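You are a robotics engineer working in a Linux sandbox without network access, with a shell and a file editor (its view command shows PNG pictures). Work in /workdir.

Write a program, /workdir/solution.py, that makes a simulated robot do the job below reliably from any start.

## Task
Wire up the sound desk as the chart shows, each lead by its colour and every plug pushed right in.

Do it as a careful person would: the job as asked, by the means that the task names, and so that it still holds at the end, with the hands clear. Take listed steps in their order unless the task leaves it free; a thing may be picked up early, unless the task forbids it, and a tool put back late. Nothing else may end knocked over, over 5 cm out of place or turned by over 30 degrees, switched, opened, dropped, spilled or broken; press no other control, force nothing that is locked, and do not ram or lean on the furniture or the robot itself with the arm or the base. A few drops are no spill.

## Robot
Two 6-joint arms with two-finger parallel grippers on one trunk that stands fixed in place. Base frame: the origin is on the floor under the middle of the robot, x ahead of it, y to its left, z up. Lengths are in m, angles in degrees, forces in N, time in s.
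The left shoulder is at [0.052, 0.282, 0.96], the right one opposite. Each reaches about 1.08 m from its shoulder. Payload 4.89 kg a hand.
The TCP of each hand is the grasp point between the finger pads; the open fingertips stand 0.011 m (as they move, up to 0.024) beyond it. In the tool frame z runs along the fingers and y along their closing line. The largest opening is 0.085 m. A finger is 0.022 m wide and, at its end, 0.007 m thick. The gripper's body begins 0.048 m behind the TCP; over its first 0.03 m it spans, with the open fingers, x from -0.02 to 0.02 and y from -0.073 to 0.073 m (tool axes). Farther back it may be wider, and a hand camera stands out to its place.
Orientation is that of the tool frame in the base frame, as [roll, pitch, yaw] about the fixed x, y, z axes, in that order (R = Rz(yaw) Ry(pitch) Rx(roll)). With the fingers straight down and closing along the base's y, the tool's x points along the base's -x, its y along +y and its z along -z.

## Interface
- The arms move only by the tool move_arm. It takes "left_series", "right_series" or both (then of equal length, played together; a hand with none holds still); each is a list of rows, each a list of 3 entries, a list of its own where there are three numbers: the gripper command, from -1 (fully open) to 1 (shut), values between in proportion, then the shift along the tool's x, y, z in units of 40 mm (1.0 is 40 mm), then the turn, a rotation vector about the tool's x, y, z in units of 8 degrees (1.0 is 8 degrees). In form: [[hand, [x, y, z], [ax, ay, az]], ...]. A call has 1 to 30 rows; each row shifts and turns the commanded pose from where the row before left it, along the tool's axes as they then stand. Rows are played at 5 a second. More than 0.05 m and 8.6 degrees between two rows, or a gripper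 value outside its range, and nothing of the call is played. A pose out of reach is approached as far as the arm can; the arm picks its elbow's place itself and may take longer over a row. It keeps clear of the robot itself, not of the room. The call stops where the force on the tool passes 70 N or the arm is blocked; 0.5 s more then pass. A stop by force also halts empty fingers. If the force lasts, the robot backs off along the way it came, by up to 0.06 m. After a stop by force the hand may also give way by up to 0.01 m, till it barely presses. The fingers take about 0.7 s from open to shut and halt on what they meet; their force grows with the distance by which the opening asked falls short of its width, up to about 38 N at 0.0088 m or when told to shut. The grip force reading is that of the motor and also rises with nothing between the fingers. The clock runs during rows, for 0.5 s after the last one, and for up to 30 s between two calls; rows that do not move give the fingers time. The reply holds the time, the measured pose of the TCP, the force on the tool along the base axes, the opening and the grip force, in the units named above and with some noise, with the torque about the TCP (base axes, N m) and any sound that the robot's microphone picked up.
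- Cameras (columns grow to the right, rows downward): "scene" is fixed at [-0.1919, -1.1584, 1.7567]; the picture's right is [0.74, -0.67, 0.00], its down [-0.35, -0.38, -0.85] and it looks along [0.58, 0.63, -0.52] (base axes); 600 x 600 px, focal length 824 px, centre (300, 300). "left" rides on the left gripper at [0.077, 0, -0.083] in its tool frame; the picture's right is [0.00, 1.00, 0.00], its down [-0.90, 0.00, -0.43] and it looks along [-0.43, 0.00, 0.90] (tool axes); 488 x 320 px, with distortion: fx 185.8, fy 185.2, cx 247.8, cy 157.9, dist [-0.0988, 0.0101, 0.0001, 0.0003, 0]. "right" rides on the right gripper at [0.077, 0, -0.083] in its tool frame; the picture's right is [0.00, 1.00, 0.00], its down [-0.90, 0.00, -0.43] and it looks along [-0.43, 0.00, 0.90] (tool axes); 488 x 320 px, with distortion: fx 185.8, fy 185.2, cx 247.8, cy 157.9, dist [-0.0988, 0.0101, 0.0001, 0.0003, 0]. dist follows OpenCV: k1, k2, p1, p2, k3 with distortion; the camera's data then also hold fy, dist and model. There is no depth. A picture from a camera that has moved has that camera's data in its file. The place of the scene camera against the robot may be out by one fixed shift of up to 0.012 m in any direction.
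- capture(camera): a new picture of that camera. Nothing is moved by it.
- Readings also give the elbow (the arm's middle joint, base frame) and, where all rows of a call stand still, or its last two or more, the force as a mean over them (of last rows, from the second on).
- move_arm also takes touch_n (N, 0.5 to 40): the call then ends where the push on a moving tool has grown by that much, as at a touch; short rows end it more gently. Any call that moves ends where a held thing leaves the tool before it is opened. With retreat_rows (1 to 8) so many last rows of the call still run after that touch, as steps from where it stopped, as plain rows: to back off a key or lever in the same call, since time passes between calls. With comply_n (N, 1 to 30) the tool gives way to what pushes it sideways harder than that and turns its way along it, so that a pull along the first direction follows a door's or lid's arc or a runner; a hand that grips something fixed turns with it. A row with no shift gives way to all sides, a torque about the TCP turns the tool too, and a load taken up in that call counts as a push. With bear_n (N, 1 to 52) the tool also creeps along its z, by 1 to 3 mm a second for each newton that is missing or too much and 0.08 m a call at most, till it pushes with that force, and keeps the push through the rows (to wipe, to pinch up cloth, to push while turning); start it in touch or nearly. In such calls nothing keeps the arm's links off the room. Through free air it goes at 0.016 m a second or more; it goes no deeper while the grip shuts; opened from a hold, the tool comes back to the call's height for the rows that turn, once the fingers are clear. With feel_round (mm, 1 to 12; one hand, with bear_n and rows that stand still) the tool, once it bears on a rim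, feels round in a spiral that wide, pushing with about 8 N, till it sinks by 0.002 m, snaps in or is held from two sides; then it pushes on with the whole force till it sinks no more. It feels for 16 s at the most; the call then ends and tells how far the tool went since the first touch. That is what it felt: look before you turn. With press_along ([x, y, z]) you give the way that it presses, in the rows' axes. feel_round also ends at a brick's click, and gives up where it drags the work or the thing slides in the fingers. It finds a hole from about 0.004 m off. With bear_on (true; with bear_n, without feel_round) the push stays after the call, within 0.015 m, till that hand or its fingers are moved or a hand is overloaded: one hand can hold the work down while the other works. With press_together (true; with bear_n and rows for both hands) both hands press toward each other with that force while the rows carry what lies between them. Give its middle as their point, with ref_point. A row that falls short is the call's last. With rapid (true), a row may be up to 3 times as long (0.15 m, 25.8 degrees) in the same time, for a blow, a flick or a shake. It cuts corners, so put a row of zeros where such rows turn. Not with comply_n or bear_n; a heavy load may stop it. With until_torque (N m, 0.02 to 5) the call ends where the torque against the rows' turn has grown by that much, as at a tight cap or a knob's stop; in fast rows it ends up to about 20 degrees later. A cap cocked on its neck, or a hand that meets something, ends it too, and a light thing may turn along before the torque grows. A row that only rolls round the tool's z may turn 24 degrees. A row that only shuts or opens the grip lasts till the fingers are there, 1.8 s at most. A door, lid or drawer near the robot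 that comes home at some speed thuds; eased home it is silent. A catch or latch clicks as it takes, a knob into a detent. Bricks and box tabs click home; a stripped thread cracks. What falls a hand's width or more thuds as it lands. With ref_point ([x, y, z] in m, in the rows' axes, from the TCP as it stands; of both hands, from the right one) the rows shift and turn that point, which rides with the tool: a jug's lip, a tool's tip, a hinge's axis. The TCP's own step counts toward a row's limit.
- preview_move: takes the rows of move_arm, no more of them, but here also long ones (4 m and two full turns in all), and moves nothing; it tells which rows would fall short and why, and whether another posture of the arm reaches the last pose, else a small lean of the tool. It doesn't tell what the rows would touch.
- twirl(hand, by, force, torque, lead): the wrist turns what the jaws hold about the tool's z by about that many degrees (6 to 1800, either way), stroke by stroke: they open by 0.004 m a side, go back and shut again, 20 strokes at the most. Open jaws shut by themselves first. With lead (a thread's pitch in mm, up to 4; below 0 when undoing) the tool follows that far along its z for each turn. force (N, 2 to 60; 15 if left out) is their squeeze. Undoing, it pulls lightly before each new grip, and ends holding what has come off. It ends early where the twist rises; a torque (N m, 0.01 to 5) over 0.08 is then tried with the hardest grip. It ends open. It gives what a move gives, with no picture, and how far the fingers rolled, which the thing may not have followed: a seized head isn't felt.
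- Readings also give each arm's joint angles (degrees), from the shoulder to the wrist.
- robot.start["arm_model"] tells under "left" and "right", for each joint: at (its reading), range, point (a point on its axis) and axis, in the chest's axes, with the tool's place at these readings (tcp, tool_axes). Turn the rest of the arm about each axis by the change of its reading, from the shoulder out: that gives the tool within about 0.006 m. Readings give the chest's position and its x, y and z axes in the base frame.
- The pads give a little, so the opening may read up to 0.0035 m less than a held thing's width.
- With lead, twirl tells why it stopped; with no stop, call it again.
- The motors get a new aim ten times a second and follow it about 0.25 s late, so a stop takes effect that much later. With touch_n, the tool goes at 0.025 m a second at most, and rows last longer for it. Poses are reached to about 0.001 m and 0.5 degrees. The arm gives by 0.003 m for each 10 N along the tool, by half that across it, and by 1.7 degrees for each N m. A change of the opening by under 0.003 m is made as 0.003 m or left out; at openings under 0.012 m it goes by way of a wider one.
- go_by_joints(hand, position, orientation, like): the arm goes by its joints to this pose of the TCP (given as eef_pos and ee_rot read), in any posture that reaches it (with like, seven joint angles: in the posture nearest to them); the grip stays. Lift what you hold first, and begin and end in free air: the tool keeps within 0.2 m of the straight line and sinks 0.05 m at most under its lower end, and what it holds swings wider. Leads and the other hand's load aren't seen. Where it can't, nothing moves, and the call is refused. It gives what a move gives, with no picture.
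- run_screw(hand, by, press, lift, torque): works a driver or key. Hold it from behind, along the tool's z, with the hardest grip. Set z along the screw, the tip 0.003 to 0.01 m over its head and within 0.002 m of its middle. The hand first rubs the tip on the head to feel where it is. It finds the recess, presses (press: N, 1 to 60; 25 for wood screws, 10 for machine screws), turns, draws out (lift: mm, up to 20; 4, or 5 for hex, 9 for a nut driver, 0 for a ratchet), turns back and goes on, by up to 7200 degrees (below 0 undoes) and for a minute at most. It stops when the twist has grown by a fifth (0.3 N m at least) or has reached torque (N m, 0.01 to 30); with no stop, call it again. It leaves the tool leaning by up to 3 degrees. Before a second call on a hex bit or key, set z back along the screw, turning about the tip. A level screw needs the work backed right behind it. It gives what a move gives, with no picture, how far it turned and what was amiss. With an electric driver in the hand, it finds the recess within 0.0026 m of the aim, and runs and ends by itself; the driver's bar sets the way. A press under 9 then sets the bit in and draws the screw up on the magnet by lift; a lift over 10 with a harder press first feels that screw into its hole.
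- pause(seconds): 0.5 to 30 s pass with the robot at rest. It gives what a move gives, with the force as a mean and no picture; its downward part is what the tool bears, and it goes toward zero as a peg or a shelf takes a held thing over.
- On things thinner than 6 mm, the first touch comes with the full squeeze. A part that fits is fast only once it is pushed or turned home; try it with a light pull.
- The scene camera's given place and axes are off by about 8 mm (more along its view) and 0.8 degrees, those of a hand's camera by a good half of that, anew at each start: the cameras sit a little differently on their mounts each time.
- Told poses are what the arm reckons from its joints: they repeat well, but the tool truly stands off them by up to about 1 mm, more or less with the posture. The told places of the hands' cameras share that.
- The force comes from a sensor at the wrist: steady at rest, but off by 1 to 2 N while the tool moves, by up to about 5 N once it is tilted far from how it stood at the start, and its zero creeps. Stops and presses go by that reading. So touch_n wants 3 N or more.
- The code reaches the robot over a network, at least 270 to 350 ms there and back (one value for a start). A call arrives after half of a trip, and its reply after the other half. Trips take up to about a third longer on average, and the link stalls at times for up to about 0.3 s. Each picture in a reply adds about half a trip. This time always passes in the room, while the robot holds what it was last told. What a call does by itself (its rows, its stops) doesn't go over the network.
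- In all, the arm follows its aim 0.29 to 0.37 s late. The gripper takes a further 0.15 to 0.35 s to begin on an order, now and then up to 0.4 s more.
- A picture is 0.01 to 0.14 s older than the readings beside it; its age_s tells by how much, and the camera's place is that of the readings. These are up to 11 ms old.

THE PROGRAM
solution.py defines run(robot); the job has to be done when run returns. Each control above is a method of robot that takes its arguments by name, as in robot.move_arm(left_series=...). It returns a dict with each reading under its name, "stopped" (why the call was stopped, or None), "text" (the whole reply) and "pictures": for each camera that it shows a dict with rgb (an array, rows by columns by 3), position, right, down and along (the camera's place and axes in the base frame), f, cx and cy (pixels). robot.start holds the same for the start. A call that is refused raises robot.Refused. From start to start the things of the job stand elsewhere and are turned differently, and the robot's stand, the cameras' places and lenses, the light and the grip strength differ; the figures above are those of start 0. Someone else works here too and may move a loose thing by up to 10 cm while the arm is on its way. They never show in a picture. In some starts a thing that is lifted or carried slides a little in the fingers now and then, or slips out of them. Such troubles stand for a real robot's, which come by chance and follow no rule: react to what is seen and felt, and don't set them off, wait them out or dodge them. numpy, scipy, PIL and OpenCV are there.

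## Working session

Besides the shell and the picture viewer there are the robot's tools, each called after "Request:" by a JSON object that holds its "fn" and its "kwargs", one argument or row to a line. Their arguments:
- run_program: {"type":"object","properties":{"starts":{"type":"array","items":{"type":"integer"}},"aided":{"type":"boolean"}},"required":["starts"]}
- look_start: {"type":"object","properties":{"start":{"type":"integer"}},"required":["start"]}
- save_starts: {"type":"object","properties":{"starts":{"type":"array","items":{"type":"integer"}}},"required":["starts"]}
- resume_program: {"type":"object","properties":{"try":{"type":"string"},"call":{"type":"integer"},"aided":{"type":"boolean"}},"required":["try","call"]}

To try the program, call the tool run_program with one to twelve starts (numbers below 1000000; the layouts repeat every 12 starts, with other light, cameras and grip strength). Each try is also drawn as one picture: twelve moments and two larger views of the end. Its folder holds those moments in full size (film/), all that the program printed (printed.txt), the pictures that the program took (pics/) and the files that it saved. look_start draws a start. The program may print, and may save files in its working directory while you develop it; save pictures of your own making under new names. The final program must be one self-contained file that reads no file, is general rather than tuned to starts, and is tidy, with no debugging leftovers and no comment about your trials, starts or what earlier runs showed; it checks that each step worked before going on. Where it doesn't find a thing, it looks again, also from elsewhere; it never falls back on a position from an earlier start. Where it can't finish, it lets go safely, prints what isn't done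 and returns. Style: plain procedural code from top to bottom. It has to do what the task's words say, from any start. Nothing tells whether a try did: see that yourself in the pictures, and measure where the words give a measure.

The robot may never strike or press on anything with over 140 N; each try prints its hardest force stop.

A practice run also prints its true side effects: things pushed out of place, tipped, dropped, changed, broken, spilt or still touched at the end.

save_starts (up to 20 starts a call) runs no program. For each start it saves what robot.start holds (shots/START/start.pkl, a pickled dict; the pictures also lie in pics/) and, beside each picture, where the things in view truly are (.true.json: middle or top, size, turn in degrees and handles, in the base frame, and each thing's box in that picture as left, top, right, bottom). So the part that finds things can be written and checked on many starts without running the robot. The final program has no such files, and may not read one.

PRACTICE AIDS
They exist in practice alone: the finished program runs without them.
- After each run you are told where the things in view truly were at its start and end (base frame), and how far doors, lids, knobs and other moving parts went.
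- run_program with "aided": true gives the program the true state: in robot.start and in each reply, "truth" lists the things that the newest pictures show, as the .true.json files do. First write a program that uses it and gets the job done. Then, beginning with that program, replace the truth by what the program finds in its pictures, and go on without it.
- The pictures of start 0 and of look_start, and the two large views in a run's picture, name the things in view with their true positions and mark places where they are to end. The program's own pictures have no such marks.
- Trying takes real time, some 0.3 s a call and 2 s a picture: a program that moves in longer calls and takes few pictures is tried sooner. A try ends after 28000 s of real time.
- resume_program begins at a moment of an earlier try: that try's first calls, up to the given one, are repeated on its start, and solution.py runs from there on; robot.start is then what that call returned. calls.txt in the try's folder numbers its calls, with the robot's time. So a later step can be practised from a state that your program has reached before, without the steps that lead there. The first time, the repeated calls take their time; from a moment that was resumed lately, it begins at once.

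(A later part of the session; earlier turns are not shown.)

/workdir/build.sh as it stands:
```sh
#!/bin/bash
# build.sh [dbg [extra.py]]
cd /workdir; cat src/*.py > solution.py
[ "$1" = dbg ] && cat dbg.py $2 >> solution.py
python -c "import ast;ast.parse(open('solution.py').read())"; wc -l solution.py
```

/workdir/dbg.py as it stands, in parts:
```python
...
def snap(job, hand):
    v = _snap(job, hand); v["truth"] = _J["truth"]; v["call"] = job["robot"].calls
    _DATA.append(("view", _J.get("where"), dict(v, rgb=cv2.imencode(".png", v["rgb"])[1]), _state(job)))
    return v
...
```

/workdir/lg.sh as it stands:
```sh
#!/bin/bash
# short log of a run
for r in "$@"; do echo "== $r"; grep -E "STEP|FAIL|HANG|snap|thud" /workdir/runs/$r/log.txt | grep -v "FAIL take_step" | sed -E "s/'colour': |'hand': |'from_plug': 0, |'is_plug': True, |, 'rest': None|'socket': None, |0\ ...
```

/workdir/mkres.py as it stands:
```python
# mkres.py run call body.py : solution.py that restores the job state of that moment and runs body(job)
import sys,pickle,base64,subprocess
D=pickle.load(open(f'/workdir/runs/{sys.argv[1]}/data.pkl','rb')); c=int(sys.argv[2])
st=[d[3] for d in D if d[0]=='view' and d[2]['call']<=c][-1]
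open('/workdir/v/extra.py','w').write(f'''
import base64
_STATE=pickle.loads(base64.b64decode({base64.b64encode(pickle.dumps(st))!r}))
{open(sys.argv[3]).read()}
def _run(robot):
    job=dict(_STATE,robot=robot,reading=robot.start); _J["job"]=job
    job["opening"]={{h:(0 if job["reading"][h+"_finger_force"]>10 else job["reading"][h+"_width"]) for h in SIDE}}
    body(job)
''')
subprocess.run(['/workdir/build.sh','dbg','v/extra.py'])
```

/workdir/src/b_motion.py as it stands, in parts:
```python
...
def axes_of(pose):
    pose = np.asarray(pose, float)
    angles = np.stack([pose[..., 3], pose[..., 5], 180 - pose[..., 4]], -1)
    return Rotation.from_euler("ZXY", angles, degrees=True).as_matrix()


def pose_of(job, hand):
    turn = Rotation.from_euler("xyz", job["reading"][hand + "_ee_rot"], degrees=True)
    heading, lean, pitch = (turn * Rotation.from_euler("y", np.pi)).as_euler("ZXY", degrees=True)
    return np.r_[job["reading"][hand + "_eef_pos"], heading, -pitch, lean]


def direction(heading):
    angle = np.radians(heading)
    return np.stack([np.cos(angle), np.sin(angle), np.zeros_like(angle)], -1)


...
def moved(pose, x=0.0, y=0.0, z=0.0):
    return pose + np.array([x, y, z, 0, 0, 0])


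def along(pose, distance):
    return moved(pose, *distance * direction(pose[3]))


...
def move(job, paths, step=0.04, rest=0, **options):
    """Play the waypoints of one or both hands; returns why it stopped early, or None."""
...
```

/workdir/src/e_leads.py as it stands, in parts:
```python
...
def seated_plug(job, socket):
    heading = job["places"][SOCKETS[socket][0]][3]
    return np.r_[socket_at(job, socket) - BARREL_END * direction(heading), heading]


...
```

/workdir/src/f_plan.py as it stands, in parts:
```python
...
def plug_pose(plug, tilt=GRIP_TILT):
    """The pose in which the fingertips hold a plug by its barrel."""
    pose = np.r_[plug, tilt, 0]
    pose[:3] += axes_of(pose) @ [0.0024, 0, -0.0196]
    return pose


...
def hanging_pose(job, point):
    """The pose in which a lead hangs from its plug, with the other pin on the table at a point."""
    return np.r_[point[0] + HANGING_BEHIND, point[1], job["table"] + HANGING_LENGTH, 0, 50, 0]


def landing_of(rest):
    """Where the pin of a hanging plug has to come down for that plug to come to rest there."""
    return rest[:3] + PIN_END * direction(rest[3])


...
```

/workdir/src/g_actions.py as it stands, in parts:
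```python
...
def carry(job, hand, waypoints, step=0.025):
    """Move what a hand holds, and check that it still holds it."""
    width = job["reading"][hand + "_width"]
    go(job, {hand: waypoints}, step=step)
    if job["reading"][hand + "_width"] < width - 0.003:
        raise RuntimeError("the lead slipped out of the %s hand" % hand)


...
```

Request:
{"fn": "run_program", "kwargs": {
  "starts": [13,14],
  "aided": true
}}

```text
start 13: the program ran to its end; ended at 965 s after 493 calls; force stops 0; side effects: none; picture: runs/012_start13/film.png
truly, at the start (base frame, m): yellow lead middle [0.8, -0.255, 0.743]; yellow plug middle [0.805, -0.062, 0.747], turned -1.0 degrees; yellow plug middle [0.792, -0.448, 0.747], turned 178.0 degrees; green lead middle [0.652, 0.196, 0.743]; green plug middle [0.66, 0.389, 0.747], turned 1.0 degrees; green plug middle [0.644, 0.003, 0.747], turned 137.0 degrees; blue lead middle [0.83, 0.16, 0.743]; blue plug middle [0.823, 0.352, 0.747], turned -178.0 degrees; blue plug middle [0.839, -0.033, 0.747], turned 3.0 degrees; red lead middle [0.612, -0.166, 0.743]; red plug middle [0.605, 0.027, 0.747], turned 2.0 degrees; red plug middle [0.617, -0.359, 0.747], turned -179.0 degrees; purple lead middle [0.765, 0.123, 0.743]; purple plug middle [0.771, 0.316, 0.747], turned -1.0 degrees; purple plug middle [0.757, -0.07, 0.747], turned 177.0 degrees; wireless receiver middle [0.92, 0.23, 0.802], turned -90.0 degrees
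truly, at the end (base frame, m): yellow lead middle [0.753, 0.164, 0.76]; yellow plug middle [0.851, 0.082, 0.774], turned -43.0 degrees; yellow plug middle [0.861, 0.23, 0.774], turned 88.0 degrees; green lead middle [0.756, 0.087, 0.757]; green plug middle [0.861, 0.152, 0.774], turned -88.0 degrees; green plug middle [0.861, 0.04, 0.774], turned 98.0 degrees; blue lead middle [0.754, -0.061, 0.759]; blue plug middle [0.861, -0.105, 0.774], turned 86.0 degrees; blue plug middle [0.861, -0.002, 0.774], turned -96.0 degrees; red lead middle [0.754, -0.087, 0.758]; red plug middle [0.861, -0.044, 0.774], turned -88.0 degrees; red plug middle [0.861, -0.147, 0.774], turned -91.0 degrees; purple lead middle [0.618, -0.268, 0.743]; purple plug middle [0.743, -0.19, 0.747], turned -90.0 degrees; purple plug middle [0.684, -0.395, 0.747], turned -124.0 degrees; studio speaker middle [0.92, -0.263, 0.808], turned -90.0 degrees
the hole of MIXER MIC was not found
the left hand fell short of its aim
the hole of MIXER LEFT was not found
the hole of RECORDER MONITOR was not found
seated 8 steps 15 clock 964.3

start 14: the program ran to its end; ended at 494 s after 258 calls; force stops 3, the hardest at 101 N; side effects: sound mixer tipped; picture: runs/012_start14/film.png
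truly, at the start (base frame, m): yellow lead middle [0.856, -0.325, 0.747]; yellow plug middle [0.796, -0.145, 0.747], turned 0.0 degrees; yellow plug middle [0.897, -0.51, 0.747], turned -172.0 degrees; green lead middle [0.721, 0.209, 0.743]; green plug middle [0.724, 0.397, 0.747], turned -170.0 degrees; green plug middle [0.683, 0.022, 0.747], turned -7.0 degrees; blue lead middle [0.841, 0.177, 0.743]; blue plug middle [0.844, 0.37, 0.747], turned 179.0 degrees; blue plug middle [0.84, -0.016, 0.747], turned 0.0 degrees; red lead middle [0.657, -0.234, 0.743]; red plug middle [0.629, -0.042, 0.747], turned 8.0 degrees; red plug middle [0.682, -0.425, 0.747], turned -173.0 degrees; purple lead middle [0.707, 0.21, 0.745]; purple plug middle [0.68, 0.402, 0.747], turned -175.0 degrees; purple plug middle [0.745, 0.021, 0.747], turned 13.0 degrees
truly, at the end (base frame, m): yellow lead middle [0.87, -0.324, 0.743]; yellow plug middle [0.795, -0.148, 0.747], turned -156.0 degrees; yellow plug middle [0.901, -0.51, 0.747], turned 3.0 degrees; green lead middle [0.675, 0.176, 0.745]; green plug middle [0.833, 0.24, 0.747], turned 90.0 degrees; green plug middle [0.686, 0.056, 0.747], turned 54.0 degrees; blue lead middle [0.816, 0.194, 0.743]; blue plug middle [0.845, 0.38, 0.747], turned -180.0 degrees; blue plug middle [0.728, 0.024, 0.747], turned -36.0 degrees; red lead middle [0.75, -0.017, 0.823]; red plug middle [0.749, 0.085, 0.848], turned 133.0 degrees; red plug middle [0.857, -0.14, 0.774], turned -93.0 degrees; purple lead middle [0.681, 0.251, 0.743]; purple plug middle [0.673, 0.444, 0.747], turned -2.0 degrees; purple plug middle [0.713, 0.062, 0.747], turned -168.0 degrees; studio speaker middle [0.922, -0.271, 0.81], turned -91.0 degrees
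the hole of MIXER LINE was not found
! 355.8 push_home  stopped in row 15 (left hand): the force on the tool passed its limit at 74 N (the readings are from after the stop); th
the plug is not in MIXER LINE
! 397.8 lay_out  stopped in row 30 (left hand): the force on the tool passed its limit at 82 N (the readings are from after the stop); th
a move was stopped: stopped in row 30 (left hand): the force on the tool passed its limit at 82 N (the readings are from after the stop); the commanded pose is now the measured one
! 399.8 let_go  stopped in row 6 (left hand): the force on the tool passed its limit at 101 N (the readings are from after the stop); th
the plug is not in JINGLES OUT
seated 2 steps 7 clock 492.9
```

```bash
cd /workdir; ./lg.sh 012_start13 012_start14
```

```text
== 012_start13
  36.1 STEP {red, right, grip: [0.606, 0.017, 90.024], socket: 5, rest: [0.679, -0.339, -120.0], cost: 8.28} 
  67.7 HANG [(array([ 0.025, -0.001,  0.416]), 133), (array([-0.021,  0.044,  0.047]), 6)]
  93.0   #47 SNAP [-7.6  0.7  0.1] [-22.1, -3.3, 4.6]
 101.0 STEP {red, right, grip: [0.677, -0.256, -62.943], socket: 7, cost: 0.06} 
 142.2   #72 SNAP [-7.7  0.4  0.3] [-26.7, -2.7, 5.2]
 150.1 STEP {green, left, grip: [0.645, 0.012, -94.349], socket: 3, rest: [0.68, 0.335, 120.0], cost: 8.63} 
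 181.9 HANG [(array([-0.029, -0.016,  0.046]), 3), (array([ 0.025, -0.   ,  0.417]), 132)]
 257.9   #133 SNAP [-9.1 -0.4  0.1] [-31.9, 4.6, 6.1]
 266.2 STEP {green, left, grip: [0.651, 0.293, 95.165], socket: 1, cost: 0.09} 
 307.9   #158 SNAP [-6.5 -0.4 -0.3] [-19.7, 2.9, 2.5]
 315.9 STEP {yellow, right, grip: [0.794, -0.439, -89.962], rest: [0.651, -0.378, -90.0], cost: 11.26, spot: [0.651, 0.0, 90.0]} 
 336.7 HANG [(array([-0.067, -0.019,  0.05 ]), 6), (array([ 0.024, -0.001,  0.417]), 132)]
 355.4 STEP {yellow, left, grip: [0.651, 0.0, 87.678], socket: 2, rest: [0.679, 0.375, 120.0], cost: 0.69} 
 387.0 HANG [(array([-0.042, -0.023,  0.049]), 7), (array([0.025, 0.   , 0.417]), 132)]
 442.7 FAIL start_plug the hole of MIXER MIC was not found
 454.5 STEP {yellow, left, grip: [0.674, 0.348, 58.921], socket: 2, rest: [0.681, 0.376, 120.0], cost: 0.92} 
 481.4 HANG [(array([ 0.025, -0.   ,  0.416]), 132), (array([ 0.003, -0.001,  0.046]), 10)]
 522.2 FAIL push_home the left hand fell short of its aim
 529.0 STEP {yellow, left, grip: [0.683, 0.351, 80.51], socket: 0, cost: 3.15} 
 570.3   #290 SNAP [-6.9 -0.4 -1. ] [-19.2, 0.8, 2.7]
 578.3 STEP {blue, left, grip: [0.824, 0.343, 91.074], rest: [0.651, 0.378, 90.0], cost: 14.62, spot: [0.651, 0.0, -90.0]} 
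 599.7 HANG [(array([ 0.025, -0.001,  0.416]), 132), (array([-0.023, -0.017,  0.045]), 4)]
 618.2 STEP {blue, right, grip: [0.653, -0.001, -88.984], socket: 4, rest: [0.681, -0.297, -120.0], cost: 0.72} 
 648.9 HANG [(array([ 0.025, -0.001,  0.418]), 133), (array([-0.047,  0.026,  0.049]), 7)]
 704.1 FAIL start_plug the hole of MIXER LEFT was not found
 715.6 STEP {blue, right, grip: [0.681, -0.27, -58.255], socket: 4, rest: [0.681, -0.297, -120.0], cost: 0.99} 
 742.6 HANG [(array([0.002, 0.05 , 0.051]), 16), (array([ 0.024, -0.   ,  0.417]), 132)]
 768.1   #390 SNAP [-7.6  1.2  0.6] [-22.9, -3.2, 2.9]
 776.0 STEP {blue, right, grip: [0.692, -0.264, -79.017], socket: 6, cost: 0.06} 
 817.1   #415 SNAP [-7.5  0.4 -0.7] [-23.7, -1.7, 3.4]
 825.4 STEP {purple, left, grip: [0.77, 0.306, 82.225], rest: [0.651, 0.428, 90.0], cost: 15.18, spot: [0.651, 0.05, -90.0]} 
 846.8 HANG [(array([0.025, 0.001, 0.417]), 132), (array([-0.069,  0.035,  0.053]), 9)]
 865.2 STEP {purple, right, grip: [0.652, 0.045, -89.102], socket: 8, rest: [0.681, -0.483, -120.0], cost: 0.7} 
 897.6 HANG [(array([ 0.025, -0.   ,  0.418]), 132), (array([-0.024, -0.005,  0.047]), 4)]
 953.0 FAIL start_plug the hole of RECORDER MONITOR was not found
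 964.3 STEP {purple, right, grip: [0.677, -0.389, -33.861], socket: 8, rest: [0.681, -0.483, -120.0], cost: 0.95} 
== 012_start14
  65.0 STEP {red, right, grip: [0.631, -0.05, 97.435], socket: 5, rest: [0.68, -0.339, -120.0], cost: 8.5} 
  96.2 HANG [(array([ 0.025, -0.   ,  0.417]), 132), (array([-0.037,  0.016,  0.047]), 1)]
 121.1   #63 SNAP [-7.8  0.2 -1.1] [-26.1, -2.0, 3.3]
 129.0 STEP {red, right, grip: [0.654, -0.306, -96.309], socket: 7, cost: 0.11} 
 172.3   #88 SNAP [-7.2  1.  -0.2] [-23.2, -1.3, 3.5]
 180.4 STEP {green, left, grip: [0.725, 0.387, 101.236], socket: 3, rest: [0.762, 0.369, 105.0], cost: 9.44} 
 208.1 HANG [(array([ 0.025, -0.   ,  0.417]), 132), (array([-0.02 , -0.017,  0.046]), 5)]
 263.5 FAIL start_plug the hole of MIXER LINE was not found
 274.1 STEP {green, left, grip: [0.702, -0.013, -51.629], socket: 3, rest: [0.762, 0.368, 105.0], cost: 1.21} 
 304.5 HANG [(array([0.024, 0.   , 0.418]), 134), (array([-0.011,  0.05 ,  0.049]), 13)]
 356.9 FAIL push_home the plug is not in MIXER LINE
 363.7 STEP {green, left, grip: [0.263, 46.459], socket: 3, rest: [0.762, 0.368, 105.0], cost: 1.6} 
 390.4 HANG [(array([-0.093, -0.141,  0.079]), 44), (array([0.023, 0.   , 0.416]), 144)]
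 397.8 FAIL lay_out a move was stopped: stopped in row 30 (left hand): the force on the tool passed its limit at 82 N (the readings are from after the stop); the commanded pose is now the me
 407.5 STEP {green, left, grip: [0.71, 0.283, 107.909], socket: 1, rest: [0.68, -0.142, -120.0], cost: 1.62} 
 451.9 HANG [(array([0.024, 0.   , 0.416]), 132), (array([-0.043,  0.066,  0.064]), 13)]
 486.1 FAIL push_home the plug is not in JINGLES OUT
 492.9 STEP {green, left, grip: [0.679, 0.061, -37.09], socket: 1, rest: [0.676, -0.08, -120.0], cost: 1.7} 
```

View /workdir/runs/012_start14/film.png

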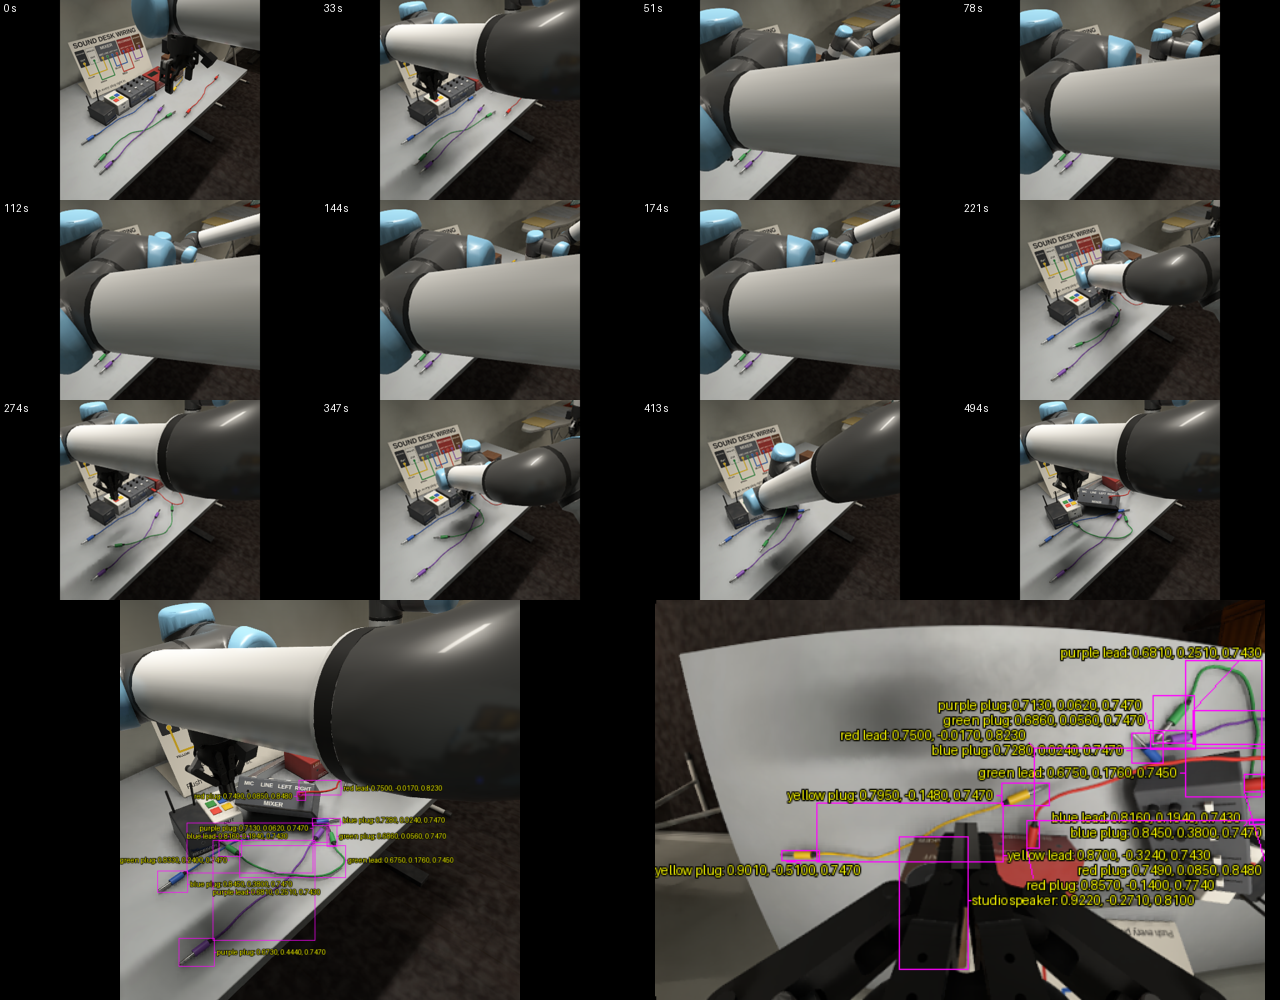

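```bash
cd /workdir && awk '$1>180 && $1<258' runs/012_start13/log.txt | grep -E "lay_out|touch_n|push_home|BOX" | cut -c1-135; echo; awk '$1>360 && $1<410' runs/012_start13/log.txt | grep -E "pick_up|lay_out|touch_n|push_home|BOX" | cut -c1-135;  echo; awk '$1>490 && $1<525' runs/012_start13/log.txt | grep -E "lay_out|touch_n|push_home|BOX" | cut -c1-135; echo;  awk '$1>310 && $1<358' runs/012_start14/log.txt | grep -E "lay_out|touch_n|push_home|BOX" | cut -c1-135
```

```text
 181.9   #91 lay_out l [ 697.   374.1 1159.9] [ 0. 50.  0.] err [-0.  -0.6 -0.4] F [-0.2, 5.0, 0.9] w 0.0141   
 189.4   #93 lay_out l [790.2  38.  823.1] [ 0.8  8.  -0.2] err [ 0.3  0.3 -0.3] F [0.5, 0.6, 0.1] w 0.0141   
 194.2   #96 start_plug l [816.  38. 794.] [1.2 7.7 0. ] err [-7.9 -0.2 -0.2] F [-0.4, 1.5, -1.6] w 0.0141 {'touch_n': 5}  stopped in r
 198.6   #99 start_plug l [814.3  37.7 796.4] [0.6 7.5 0.1] err [-9.6 -0.5 -0.3] F [-0.2, 0.9, 0.1] w 0.0141 {'touch_n': 5}  stopped in
 203.4   #102 start_plug l [818.9  38.  792.6] [1.  8.  0.3] err [-5.  -0.2  0.9] F [0.4, 0.9, 0.0] w 0.0141 {'touch_n': 5}  stopped in
 207.8   #105 start_plug l [815.4  39.7 794.3] [ 0.9  8.  -0.1] err [-8.5 -0.5  0.1] F [-0.6, 0.4, -0.8] w 0.0141 {'touch_n': 5}  stopp
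 212.1   #108 start_plug l [814.1  35.3 795.1] [0.8 7.9 0.1] err [-9.8 -0.9  0.9] F [-0.8, 0.8, -0.1] w 0.0141 {'touch_n': 5}  stopped 
 216.4   #111 start_plug l [814.2  37.3 798.5] [0.9 8.  0.2] err [-9.7 -0.9 -0.7] F [-1.3, 1.0, 0.2] w 0.0141 {'touch_n': 5}  stopped i
 220.7   #114 start_plug l [814.2  38.2 789.3] [0.8 8.  0.2] err [-9.7 -0.   0.1] F [-0.2, 1.4, -0.1] w 0.0141 {'touch_n': 5}  stopped 
 225.0   #117 start_plug l [814.2  39.6 796.3] [0.8 7.9 0.2] err [-9.7 -0.6 -0.4] F [-0.7, 1.0, -0.6] w 0.0141 {'touch_n': 5}  stopped 
 229.3   #120 start_plug l [814.6  35.9 796.5] [0.9 7.6 0. ] err [-9.3 -0.3 -0.2] F [-0.5, 0.7, 0.4] w 0.0141 {'touch_n': 5}  stopped i
 234.4   #123 start_plug l [823.1  39.5 792.5] [ 0.8  7.7 -0. ] err [-0.8 -0.7  0.8] F [0.2, -0.1, 0.1] w 0.0141 {'touch_n': 5}  stoppe
 236.9   #124 start_plug l [831.9  39.5 792.3] [ 0.6  7.4 -0.2] err [-7.  -1.   0.6] F [-1.1, -0.6, 0.7] w 0.0141 {'touch_n': 14}  stop
 238.9   #125 push_home l [831.9  40.8 791.1] [ 0.6  8.1 -0.2] err [0. 0. 0.] F [0.4, 1.0, -0.3] w 0.0195   
 240.5   #126 push_home l [801.7  37.2 788.7] [0.9 5.1 0.1] err [ 0.2 -0.7  0.4] F [0.5, 0.9, 0.0] w 0.0195   
 242.7   #127 push_home l [801.8  37.3 788.6] [0.9 5.1 0.1] err [0. 0. 0.] F [0.1, 0.8, -0.2] w 0.0109   
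 246.7   #128 push_home l [814.4  37.5 788.2] [1.5 2.8 0.5] err [-16.1  -0.8  -0.1] F [-48.7, 7.1, 8.5] w 0.0125   
 248.2   #129 push_home l [813.1  38.6 787.6] [ 0.6  6.5 -0.4] err [11.6  0.7 -0.7] F [-11.4, 2.2, 2.4] w 0.0109   
 250.6   #130 push_home l [812.9  38.9 786.7] [ 0.6  6.5 -0.4] err [0. 0. 0.] F [0.2, 1.3, 0.4] w 0.0195   
 251.8   #131 push_home l [805.4  37.4 790.4] [0.5 5.4 0. ] err [ 3.9 -0.5  0.6] F [1.1, 1.1, -0.2] w 0.0195   
 253.8   #132 push_home l [805.4  37.4 790.5] [0.5 5.4 0. ] err [0. 0. 0.] F [0.6, 1.4, -0.3] w 0.0109   
 257.9   #133 push_home l [824.4  38.  789.9] [1.2 3.4 0.2] err [-9.1 -0.4  0.1] F [-31.9, 4.6, 6.1] w 0.0122  heard: snap 

 362.4 BOX 2 [866.077  18.415 774.226  -0.075  -0.137] cpu 0.7
 367.7   #186 pick_up l [651.3  -4.5 836.5] [87.6  8.1  0.2] err [0.5 0.2 0.1] F [1.2, 0.5, -0.3] w 0.024   
 370.1   #188 pick_up l [650.7  -5.5 775. ] [87.6  7.8 -0.2] err [0.2 0.2 0.6] F [1.2, 0.7, 0.2] w 0.024   
 372.1   #189 pick_up l [650.5  -5.7 765.3] [87.6  7.8 -0.1] err [ 0.  -0.   4.9] F [0.4, 0.0, 1.2] w 0.024 {'touch_n': 3}  stopped in 
 373.3   #190 pick_up l [650.5  -5.8 766.1] [88.1  8.1  0.3] err [ 0.  -0.1  0. ] F [0.8, -0.1, -0.1] w 0.024   
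 375.5   #191 pick_up l [650.5  -5.8 766.1] [88.1  8.1  0.3] err [0. 0. 0.] F [1.3, 0.0, 0.1] w 0.0141   
 384.6   #193 lay_out l [ 696.8  413.5 1191.9] [-0.2 50.1  0.1] err [ 0.5 -1.4  1.6] F [0.0, 4.7, 0.8] w 0.0141   
 387.0   #194 lay_out l [ 695.9  413.6 1160.9] [-0.2 50.1  0.1] err [-0.4 -1.3  0.6] F [0.1, 5.4, 1.4] w 0.0141   
 394.4   #196 lay_out l [792.4  82.3 823.1] [0.4 8.2 0.1] err [ 1.3  0.8 -0.1] F [0.4, 1.2, 0.1] w 0.0141   
 399.7   #199 start_plug l [820.2  81.1 793.7] [0.1 7.8 0.2] err [-4.9 -0.4 -0.3] F [0.3, 1.9, -0.5] w 0.0141 {'touch_n': 5}  stopped i
 404.1   #202 start_plug l [816.7  81.5 795. ] [-0.1  7.5  0. ] err [-8.4  0.  -1.5] F [-0.1, 1.1, -1.1] w 0.0141 {'touch_n': 5}  stopp
 408.3   #205 start_plug l [815.7  80.8 791.4] [-0.1  8.3  0.1] err [-9.4 -0.7 -0.1] F [0.4, 1.8, 0.4] w 0.0141 {'touch_n': 5}  stopped

 494.2   #253 start_plug l [823.2  81.4 793.7] [0.6 8.  0.1] err [-1.1 -0.2 -0.7] F [-0.4, 0.6, 0.0] w 0.0141 {'touch_n': 5}  
 497.1   #254 start_plug l [834.6  81.5 793.7] [0.2 7.9 0.1] err [-4.7 -0.2 -0.7] F [0.2, 1.1, 0.0] w 0.0141 {'touch_n': 14}  stopped i
 499.2   #255 push_home l [834.5  81.6 793.7] [ 0.2  8.3 -0.2] err [0. 0. 0.] F [0.0, 0.7, 0.3] w 0.0195   
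 500.7   #256 push_home l [802.4  81.3 789.6] [0.2 5.2 0.3] err [ 0.5 -0.1  1.1] F [0.8, 0.2, 0.0] w 0.0195   
 502.7   #257 push_home l [802.1  81.4 788.6] [0.2 5.2 0.3] err [0. 0. 0.] F [1.0, 0.1, 0.0] w 0.0109   
 506.7   #258 push_home l [814.5  81.  788.1] [0.2 2.4 0.3] err [-16.4  -0.6  -0.4] F [-49.8, 5.9, 9.8] w 0.0109   
 507.8   #259 push_home l [813.4  81.6 787.3] [ 0.7  6.6 -0.4] err [11.5  0.2 -1.2] F [-14.5, -0.1, 2.1] w 0.0109   
 510.2   #260 push_home l [813.1  81.6 787.6] [ 0.6  6.5 -0.4] err [0. 0. 0.] F [0.2, 0.2, 0.3] w 0.0195   
 511.4   #261 push_home l [807.   81.9 790.9] [ 0.6  6.1 -0.1] err [5.1 0.5 0.9] F [0.7, 0.4, 0.1] w 0.0195   
 513.1   #262 push_home l [806.9  81.9 790.9] [0.1 6.1 0. ] err [0. 0. 0.] F [0.2, 0.5, 0.1] w 0.0109   
 516.9   #263 push_home l [815.   81.  790.7] [0.4 1.9 0.5] err [-18.9  -0.6   0.7] F [-59.4, 7.5, 12.2] w 0.0112   
 518.1   #264 push_home l [813.3  81.7 789.4] [ 0.3  6.9 -0.4] err [11.4  0.3 -0.6] F [-23.9, 2.4, 7.4] w 0.0115   
 521.0   #265 push_home l [813.   81.8 788.6] [ 0.2  6.7 -0.5] err [0. 0. 0.] F [0.5, 0.3, 0.1] w 0.0198   
 522.2   #266 push_home l [809.9  83.3 787.6] [ 0.7  6.4 -0.2] err [ 8.   1.1 -0.9] F [0.9, 0.8, 0.1] w 0.0198   
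 522.2 FAIL push_home the left hand fell short of its aim

 311.9   #163 lay_out l [790.6  40.3 823.3] [0.5 8.  0.2] err [ 0.2  1.3 -0.7] F [-0.4, -0.4, -0.4] w 0.0135   
 316.7   #166 start_plug l [814.7  38.3 795.4] [ 0.6  7.7 -0.2] err [-9.7 -1.   0.6] F [-1.6, 0.2, -1.3] w 0.0135 {'touch_n': 5}  stopp
 321.1   #169 start_plug l [814.6  38.7 797.4] [0.5 8.  0.2] err [-9.8 -0.6  0.1] F [-1.4, 0.0, -0.9] w 0.0135 {'touch_n': 5}  stopped 
 325.4   #172 start_plug l [814.6  39.3 792.5] [ 0.6  8.3 -0.2] err [-9.8  0.   0.2] F [-0.7, 0.1, -0.5] w 0.0135 {'touch_n': 5}  stopp
 329.8   #175 start_plug l [814.7  40.9 794.8] [ 0.6  8.3 -0.2] err [-9.7 -0.4  0. ] F [-1.2, 0.3, -0.3] w 0.0135 {'touch_n': 5}  stopp
 334.2   #178 start_plug l [814.7  36.6 794.8] [ 0.6  7.6 -0.1] err [-9.7 -0.7  0. ] F [-0.9, 0.1, -0.2] w 0.0135 {'touch_n': 5}  stopp
 338.4   #181 start_plug l [814.6  38.7 799.9] [0.6 7.9 0.2] err [-9.8 -0.6  0.1] F [-2.0, 0.0, -0.5] w 0.0135 {'touch_n': 5}  stopped 
 343.5   #184 start_plug l [822.6  39.7 789.2] [0.3 7.9 0. ] err [-1.8  0.4 -0.6] F [-1.3, -0.1, -0.5] w 0.0135 {'touch_n': 5}  stopped
 345.3   #185 start_plug l [823.2  39.7 788.9] [0.4 7.7 0.1] err [-16.2   0.3  -0.9] F [-0.7, 0.3, -0.6] w 0.0135 {'touch_n': 14}  stop
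 347.3   #186 push_home l [823.   39.7 789.8] [0.4 8.4 0.1] err [0. 0. 0.] F [-1.0, 0.3, -0.4] w 0.0195   
 348.6   #187 push_home l [802.6  39.  789. ] [ 0.4  4.9 -0.1] err [ 0.6 -0.1  0.1] F [-0.6, 0.3, -0.1] w 0.0195   
 351.6   #188 push_home l [801.9  39.  789. ] [ 0.4  4.7 -0.1] err [0. 0. 0.] F [-0.4, 0.3, 0.6] w 0.0105   
 355.8   #189 push_home l [804.1  38.  786.6] [0.7 1.2 0.6] err [-26.9  -1.3  -2.3] F [-4.8, 2.3, 2.2] w 0.0111   stopped in row 15 (le
 356.9   #190 push_home l [800.9  39.8 788.2] [ 0.7  5.  -0.2] err [-1.1  0.7 -0.7] F [-1.0, 0.2, -0.4] w 0.0105   
 356.9 FAIL push_home the plug is not in MIXER LINE
```

```bash
cd /workdir && cat > x1.py <<'EOF'
def inhand(job,hand,col,tag):
    move(job,{hand:[]},rest=1); v=snap(job,hand); p=pose_of(job,hand)
    t=min([t for t in _J['truth'] if t['name']==col+' plug'],key=lambda t:np.linalg.norm(t['centre']-p[:3]))
    print(tag,((t['centre']-p[:3])@axes_of(p)*1000).round(1),'pitch',round(t['tilt']-90-p[4]+8,1),job['reading'][hand+'_width'],job['reading'][hand+'_finger_force'])
def body(job):
    hand='left'; socket=2; col='yellow'; rest=np.array([0.679,0.375,0.747,120.0]); job['uppermost']=col
    goal = moved(along(plug_pose(seated_plug(job, socket)), -0.055), z=0.03)
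    inhand(job,hand,col,'grip')
    now, landing = pose_of(job, hand), landing_of(rest)
    hanging = hanging_pose(job, landing)
    free = hanging_pose(job, [job["low"][0] + 0.11, now[1]])
    carry(job, hand, [moved(now, z=0.03), moved(free, z=0.03), moved(hanging, z=0.03)]); inhand(job,hand,col,'top')
    carry(job, hand, [hanging], step=0.0051)
    for share in np.linspace(0.1, 1, 10):
        pose = hanging + share * (goal - hanging)
        pose[:2] = hanging[:2] + np.sin(share * np.pi / 2) * (goal - hanging)[:2]
        pose[2] = goal[2] + np.cos(share * np.pi / 2) * (hanging - goal)[2]
        carry(job, hand, [pose])
        if round(share*10)%3==1: inhand(job,hand,col,'lay%.1f'%share)
    aim=moved(plug_pose(seated_plug(job, socket)),z=0.0008)
    carry(job, hand, [along(aim, -0.036)], step=0.015); inhand(job,hand,col,'pre')
    job['robot'].pause(seconds=10); inhand(job,hand,col,'pre+10s')
EOF
python mkres.py 012_start13 191 x1.py
```

```text
1197 solution.py
```

Request:
{"fn": "resume_program", "kwargs": {
  "try": "012_start13",
  "call": 191,
  "aided": true
}}

```text
start 13: the program ran to its end; ended at 429 s after 31 calls; force stops 0; side effects: sound yellow lead b is still touched; picture: runs/013_start13/film.png
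truly, at the start (base frame, m): yellow lead middle [0.8, -0.255, 0.743]; yellow plug middle [0.805, -0.062, 0.747], turned -1.0 degrees; yellow plug middle [0.792, -0.448, 0.747], turned 178.0 degrees; green lead middle [0.652, 0.196, 0.743]; green plug middle [0.66, 0.389, 0.747], turned 1.0 degrees; green plug middle [0.644, 0.003, 0.747], turned 137.0 degrees; blue lead middle [0.83, 0.16, 0.743]; blue plug middle [0.823, 0.352, 0.747], turned -178.0 degrees; blue plug middle [0.839, -0.033, 0.747], turned 3.0 degrees; red lead middle [0.612, -0.166, 0.743]; red plug middle [0.605, 0.027, 0.747], turned 2.0 degrees; red plug middle [0.617, -0.359, 0.747], turned -179.0 degrees; purple lead middle [0.765, 0.123, 0.743]; purple plug middle [0.771, 0.316, 0.747], turned -1.0 degrees; purple plug middle [0.757, -0.07, 0.747], turned 177.0 degrees; wireless receiver middle [0.92, 0.23, 0.802], turned -90.0 degrees
truly, at the end (base frame, m): yellow lead middle [0.676, 0.147, 0.752]; yellow plug middle [0.685, 0.294, 0.747], turned -34.0 degrees; yellow plug middle [0.826, 0.081, 0.774], turned -87.0 degrees; green lead middle [0.756, 0.087, 0.757]; green plug middle [0.861, 0.152, 0.774], turned -88.0 degrees; green plug middle [0.861, 0.04, 0.774], turned 102.0 degrees; blue lead middle [0.83, 0.16, 0.743]; blue plug middle [0.823, 0.352, 0.747], turned -178.0 degrees; blue plug middle [0.839, -0.033, 0.747], turned 3.0 degrees; red lead middle [0.754, -0.087, 0.758]; red plug middle [0.861, -0.044, 0.774], turned -88.0 degrees; red plug middle [0.861, -0.147, 0.774], turned -92.0 degrees; purple lead middle [0.765, 0.123, 0.743]; purple plug middle [0.771, 0.316, 0.747], turned -1.0 degrees; purple plug middle [0.757, -0.07, 0.747], turned 177.0 degrees; audio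 mixer middle [0.921, 0.019, 0.78], turned -90.0 degrees
grip [-13.   -0.1  21.1] pitch -0.1 0.0141 23.4
top [-12.8   0.3  21.5] pitch -0.3 0.0141 23.7
lay0.1 [-13.1  -0.5  21. ] pitch 0.1 0.0141 23.9
lay0.4 [-13.3  -0.   21.2] pitch -0.1 0.0141 23.9
lay0.7 [-13.   -0.5  20.8] pitch 0.2 0.0141 23.5
lay1.0 [-13.6  -0.1  21.2] pitch -0.0 0.0141 23.5
pre [-13.2  -0.2  21.2] pitch 0.1 0.0141 23.9
pre+10s [-13.2  -0.2  21.2] pitch 0.1 0.0141 23.8
seated 4 steps 0 clock 427.9
```

```bash
cd /workdir && cat > x1.py <<'EOF'
def body(job):
    hand='left'; socket=2
    home = moved(along(np.r_[seated_plug(job, socket), 5, 0], -0.0265), z=0.014); fw=direction(home[3])
    zero=np.array(job['reading'][hand+'_contact_force'])
    for i in range(14):
        f=job['reading'][hand+'_contact_force']-zero; push=-f@fw; side=f+push*fw+[0,0,0.08*push]
        move(job,{hand:[moved(pose_of(job,hand),*(0.003*fw+side*0.00025))]})
        p=pose_of(job,hand); print(((p-home)[:3]*1000).round(1),p[3:].round(1),(job['reading'][hand+'_contact_force']-zero).round(1),job['heard'])
        if job['heard'] or push>50: break
EOF
python mkres.py 012_start13 257 x1.py
```

```text
1184 solution.py
```

Request:
{"fn": "resume_program", "kwargs": {
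  "try": "012_start13",
  "call": 257
}}

```text
start 13: the program ran to its end; ended at 512 s after 8 calls; force stops 0; side effects: sound yellow lead a is still touched; picture: runs/014_start13/film.png
truly, at the start (base frame, m): yellow lead middle [0.8, -0.255, 0.743]; yellow plug middle [0.805, -0.062, 0.747], turned -1.0 degrees; yellow plug middle [0.792, -0.448, 0.747], turned 178.0 degrees; green lead middle [0.652, 0.196, 0.743]; green plug middle [0.66, 0.389, 0.747], turned 1.0 degrees; green plug middle [0.644, 0.003, 0.747], turned 137.0 degrees; blue lead middle [0.83, 0.16, 0.743]; blue plug middle [0.823, 0.352, 0.747], turned -178.0 degrees; blue plug middle [0.839, -0.033, 0.747], turned 3.0 degrees; red lead middle [0.612, -0.166, 0.743]; red plug middle [0.605, 0.027, 0.747], turned 2.0 degrees; red plug middle [0.617, -0.359, 0.747], turned -179.0 degrees; purple lead middle [0.765, 0.123, 0.743]; purple plug middle [0.771, 0.316, 0.747], turned -1.0 degrees; purple plug middle [0.757, -0.07, 0.747], turned 177.0 degrees; wireless receiver middle [0.92, 0.23, 0.802], turned -90.0 degrees
truly, at the end (base frame, m): yellow lead middle [0.721, 0.182, 0.753]; yellow plug middle [0.86, 0.082, 0.774], turned -52.0 degrees; yellow plug middle [0.684, 0.359, 0.747], turned 175.0 degrees; green lead middle [0.756, 0.087, 0.757]; green plug middle [0.861, 0.152, 0.774], turned -88.0 degrees; green plug middle [0.861, 0.04, 0.774], turned 99.0 degrees; blue lead middle [0.83, 0.16, 0.743]; blue plug middle [0.823, 0.352, 0.747], turned -178.0 degrees; blue plug middle [0.839, -0.033, 0.747], turned 3.0 degrees; red lead middle [0.754, -0.087, 0.758]; red plug middle [0.861, -0.044, 0.774], turned -88.0 degrees; red plug middle [0.861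, -0.147, 0.774], turned -92.0 degrees; purple lead middle [0.765, 0.123, 0.743]; purple plug middle [0.772, 0.316, 0.747], turned 1.0 degrees; purple plug middle [0.758, -0.07, 0.747], turned 175.0 degrees; audio mixer middle [0.921, 0.019, 0.78], turned -90.0 degrees
[-18.9  -0.4  -0.1] [0.2 5.1 0.3] [-1.   0.   0.6] 
[-15.8  -0.5   1. ] [0.2 5.1 0.3] [-1.2  0.4 -0.1] 
[-12.8   0.3  -0. ] [0.2 5.1 0.3] [-1.1 -0.1  0.1] 
[-11.   -0.1   0.3] [0.2 5.  0.3] [-3.3  0.5 -0.1] 
[-10.7  -0.2   0.1] [0.1 4.6 0.3] [-12.1   0.8  -0.3] 
[-10.1  -0.4   0.1] [0.1 4.2 0.4] [-19.    1.4   2.1] 
[-3.6  0.2  0.8] [0.1 4.5 0.3] [-9.9  0.3 -1. ] 
[-1.3  0.1  0.5] [0.1 4.6 0.3] [-9.6 -0.1 -0.2] heard: snap
seated 4 steps 0 clock 512.1
```

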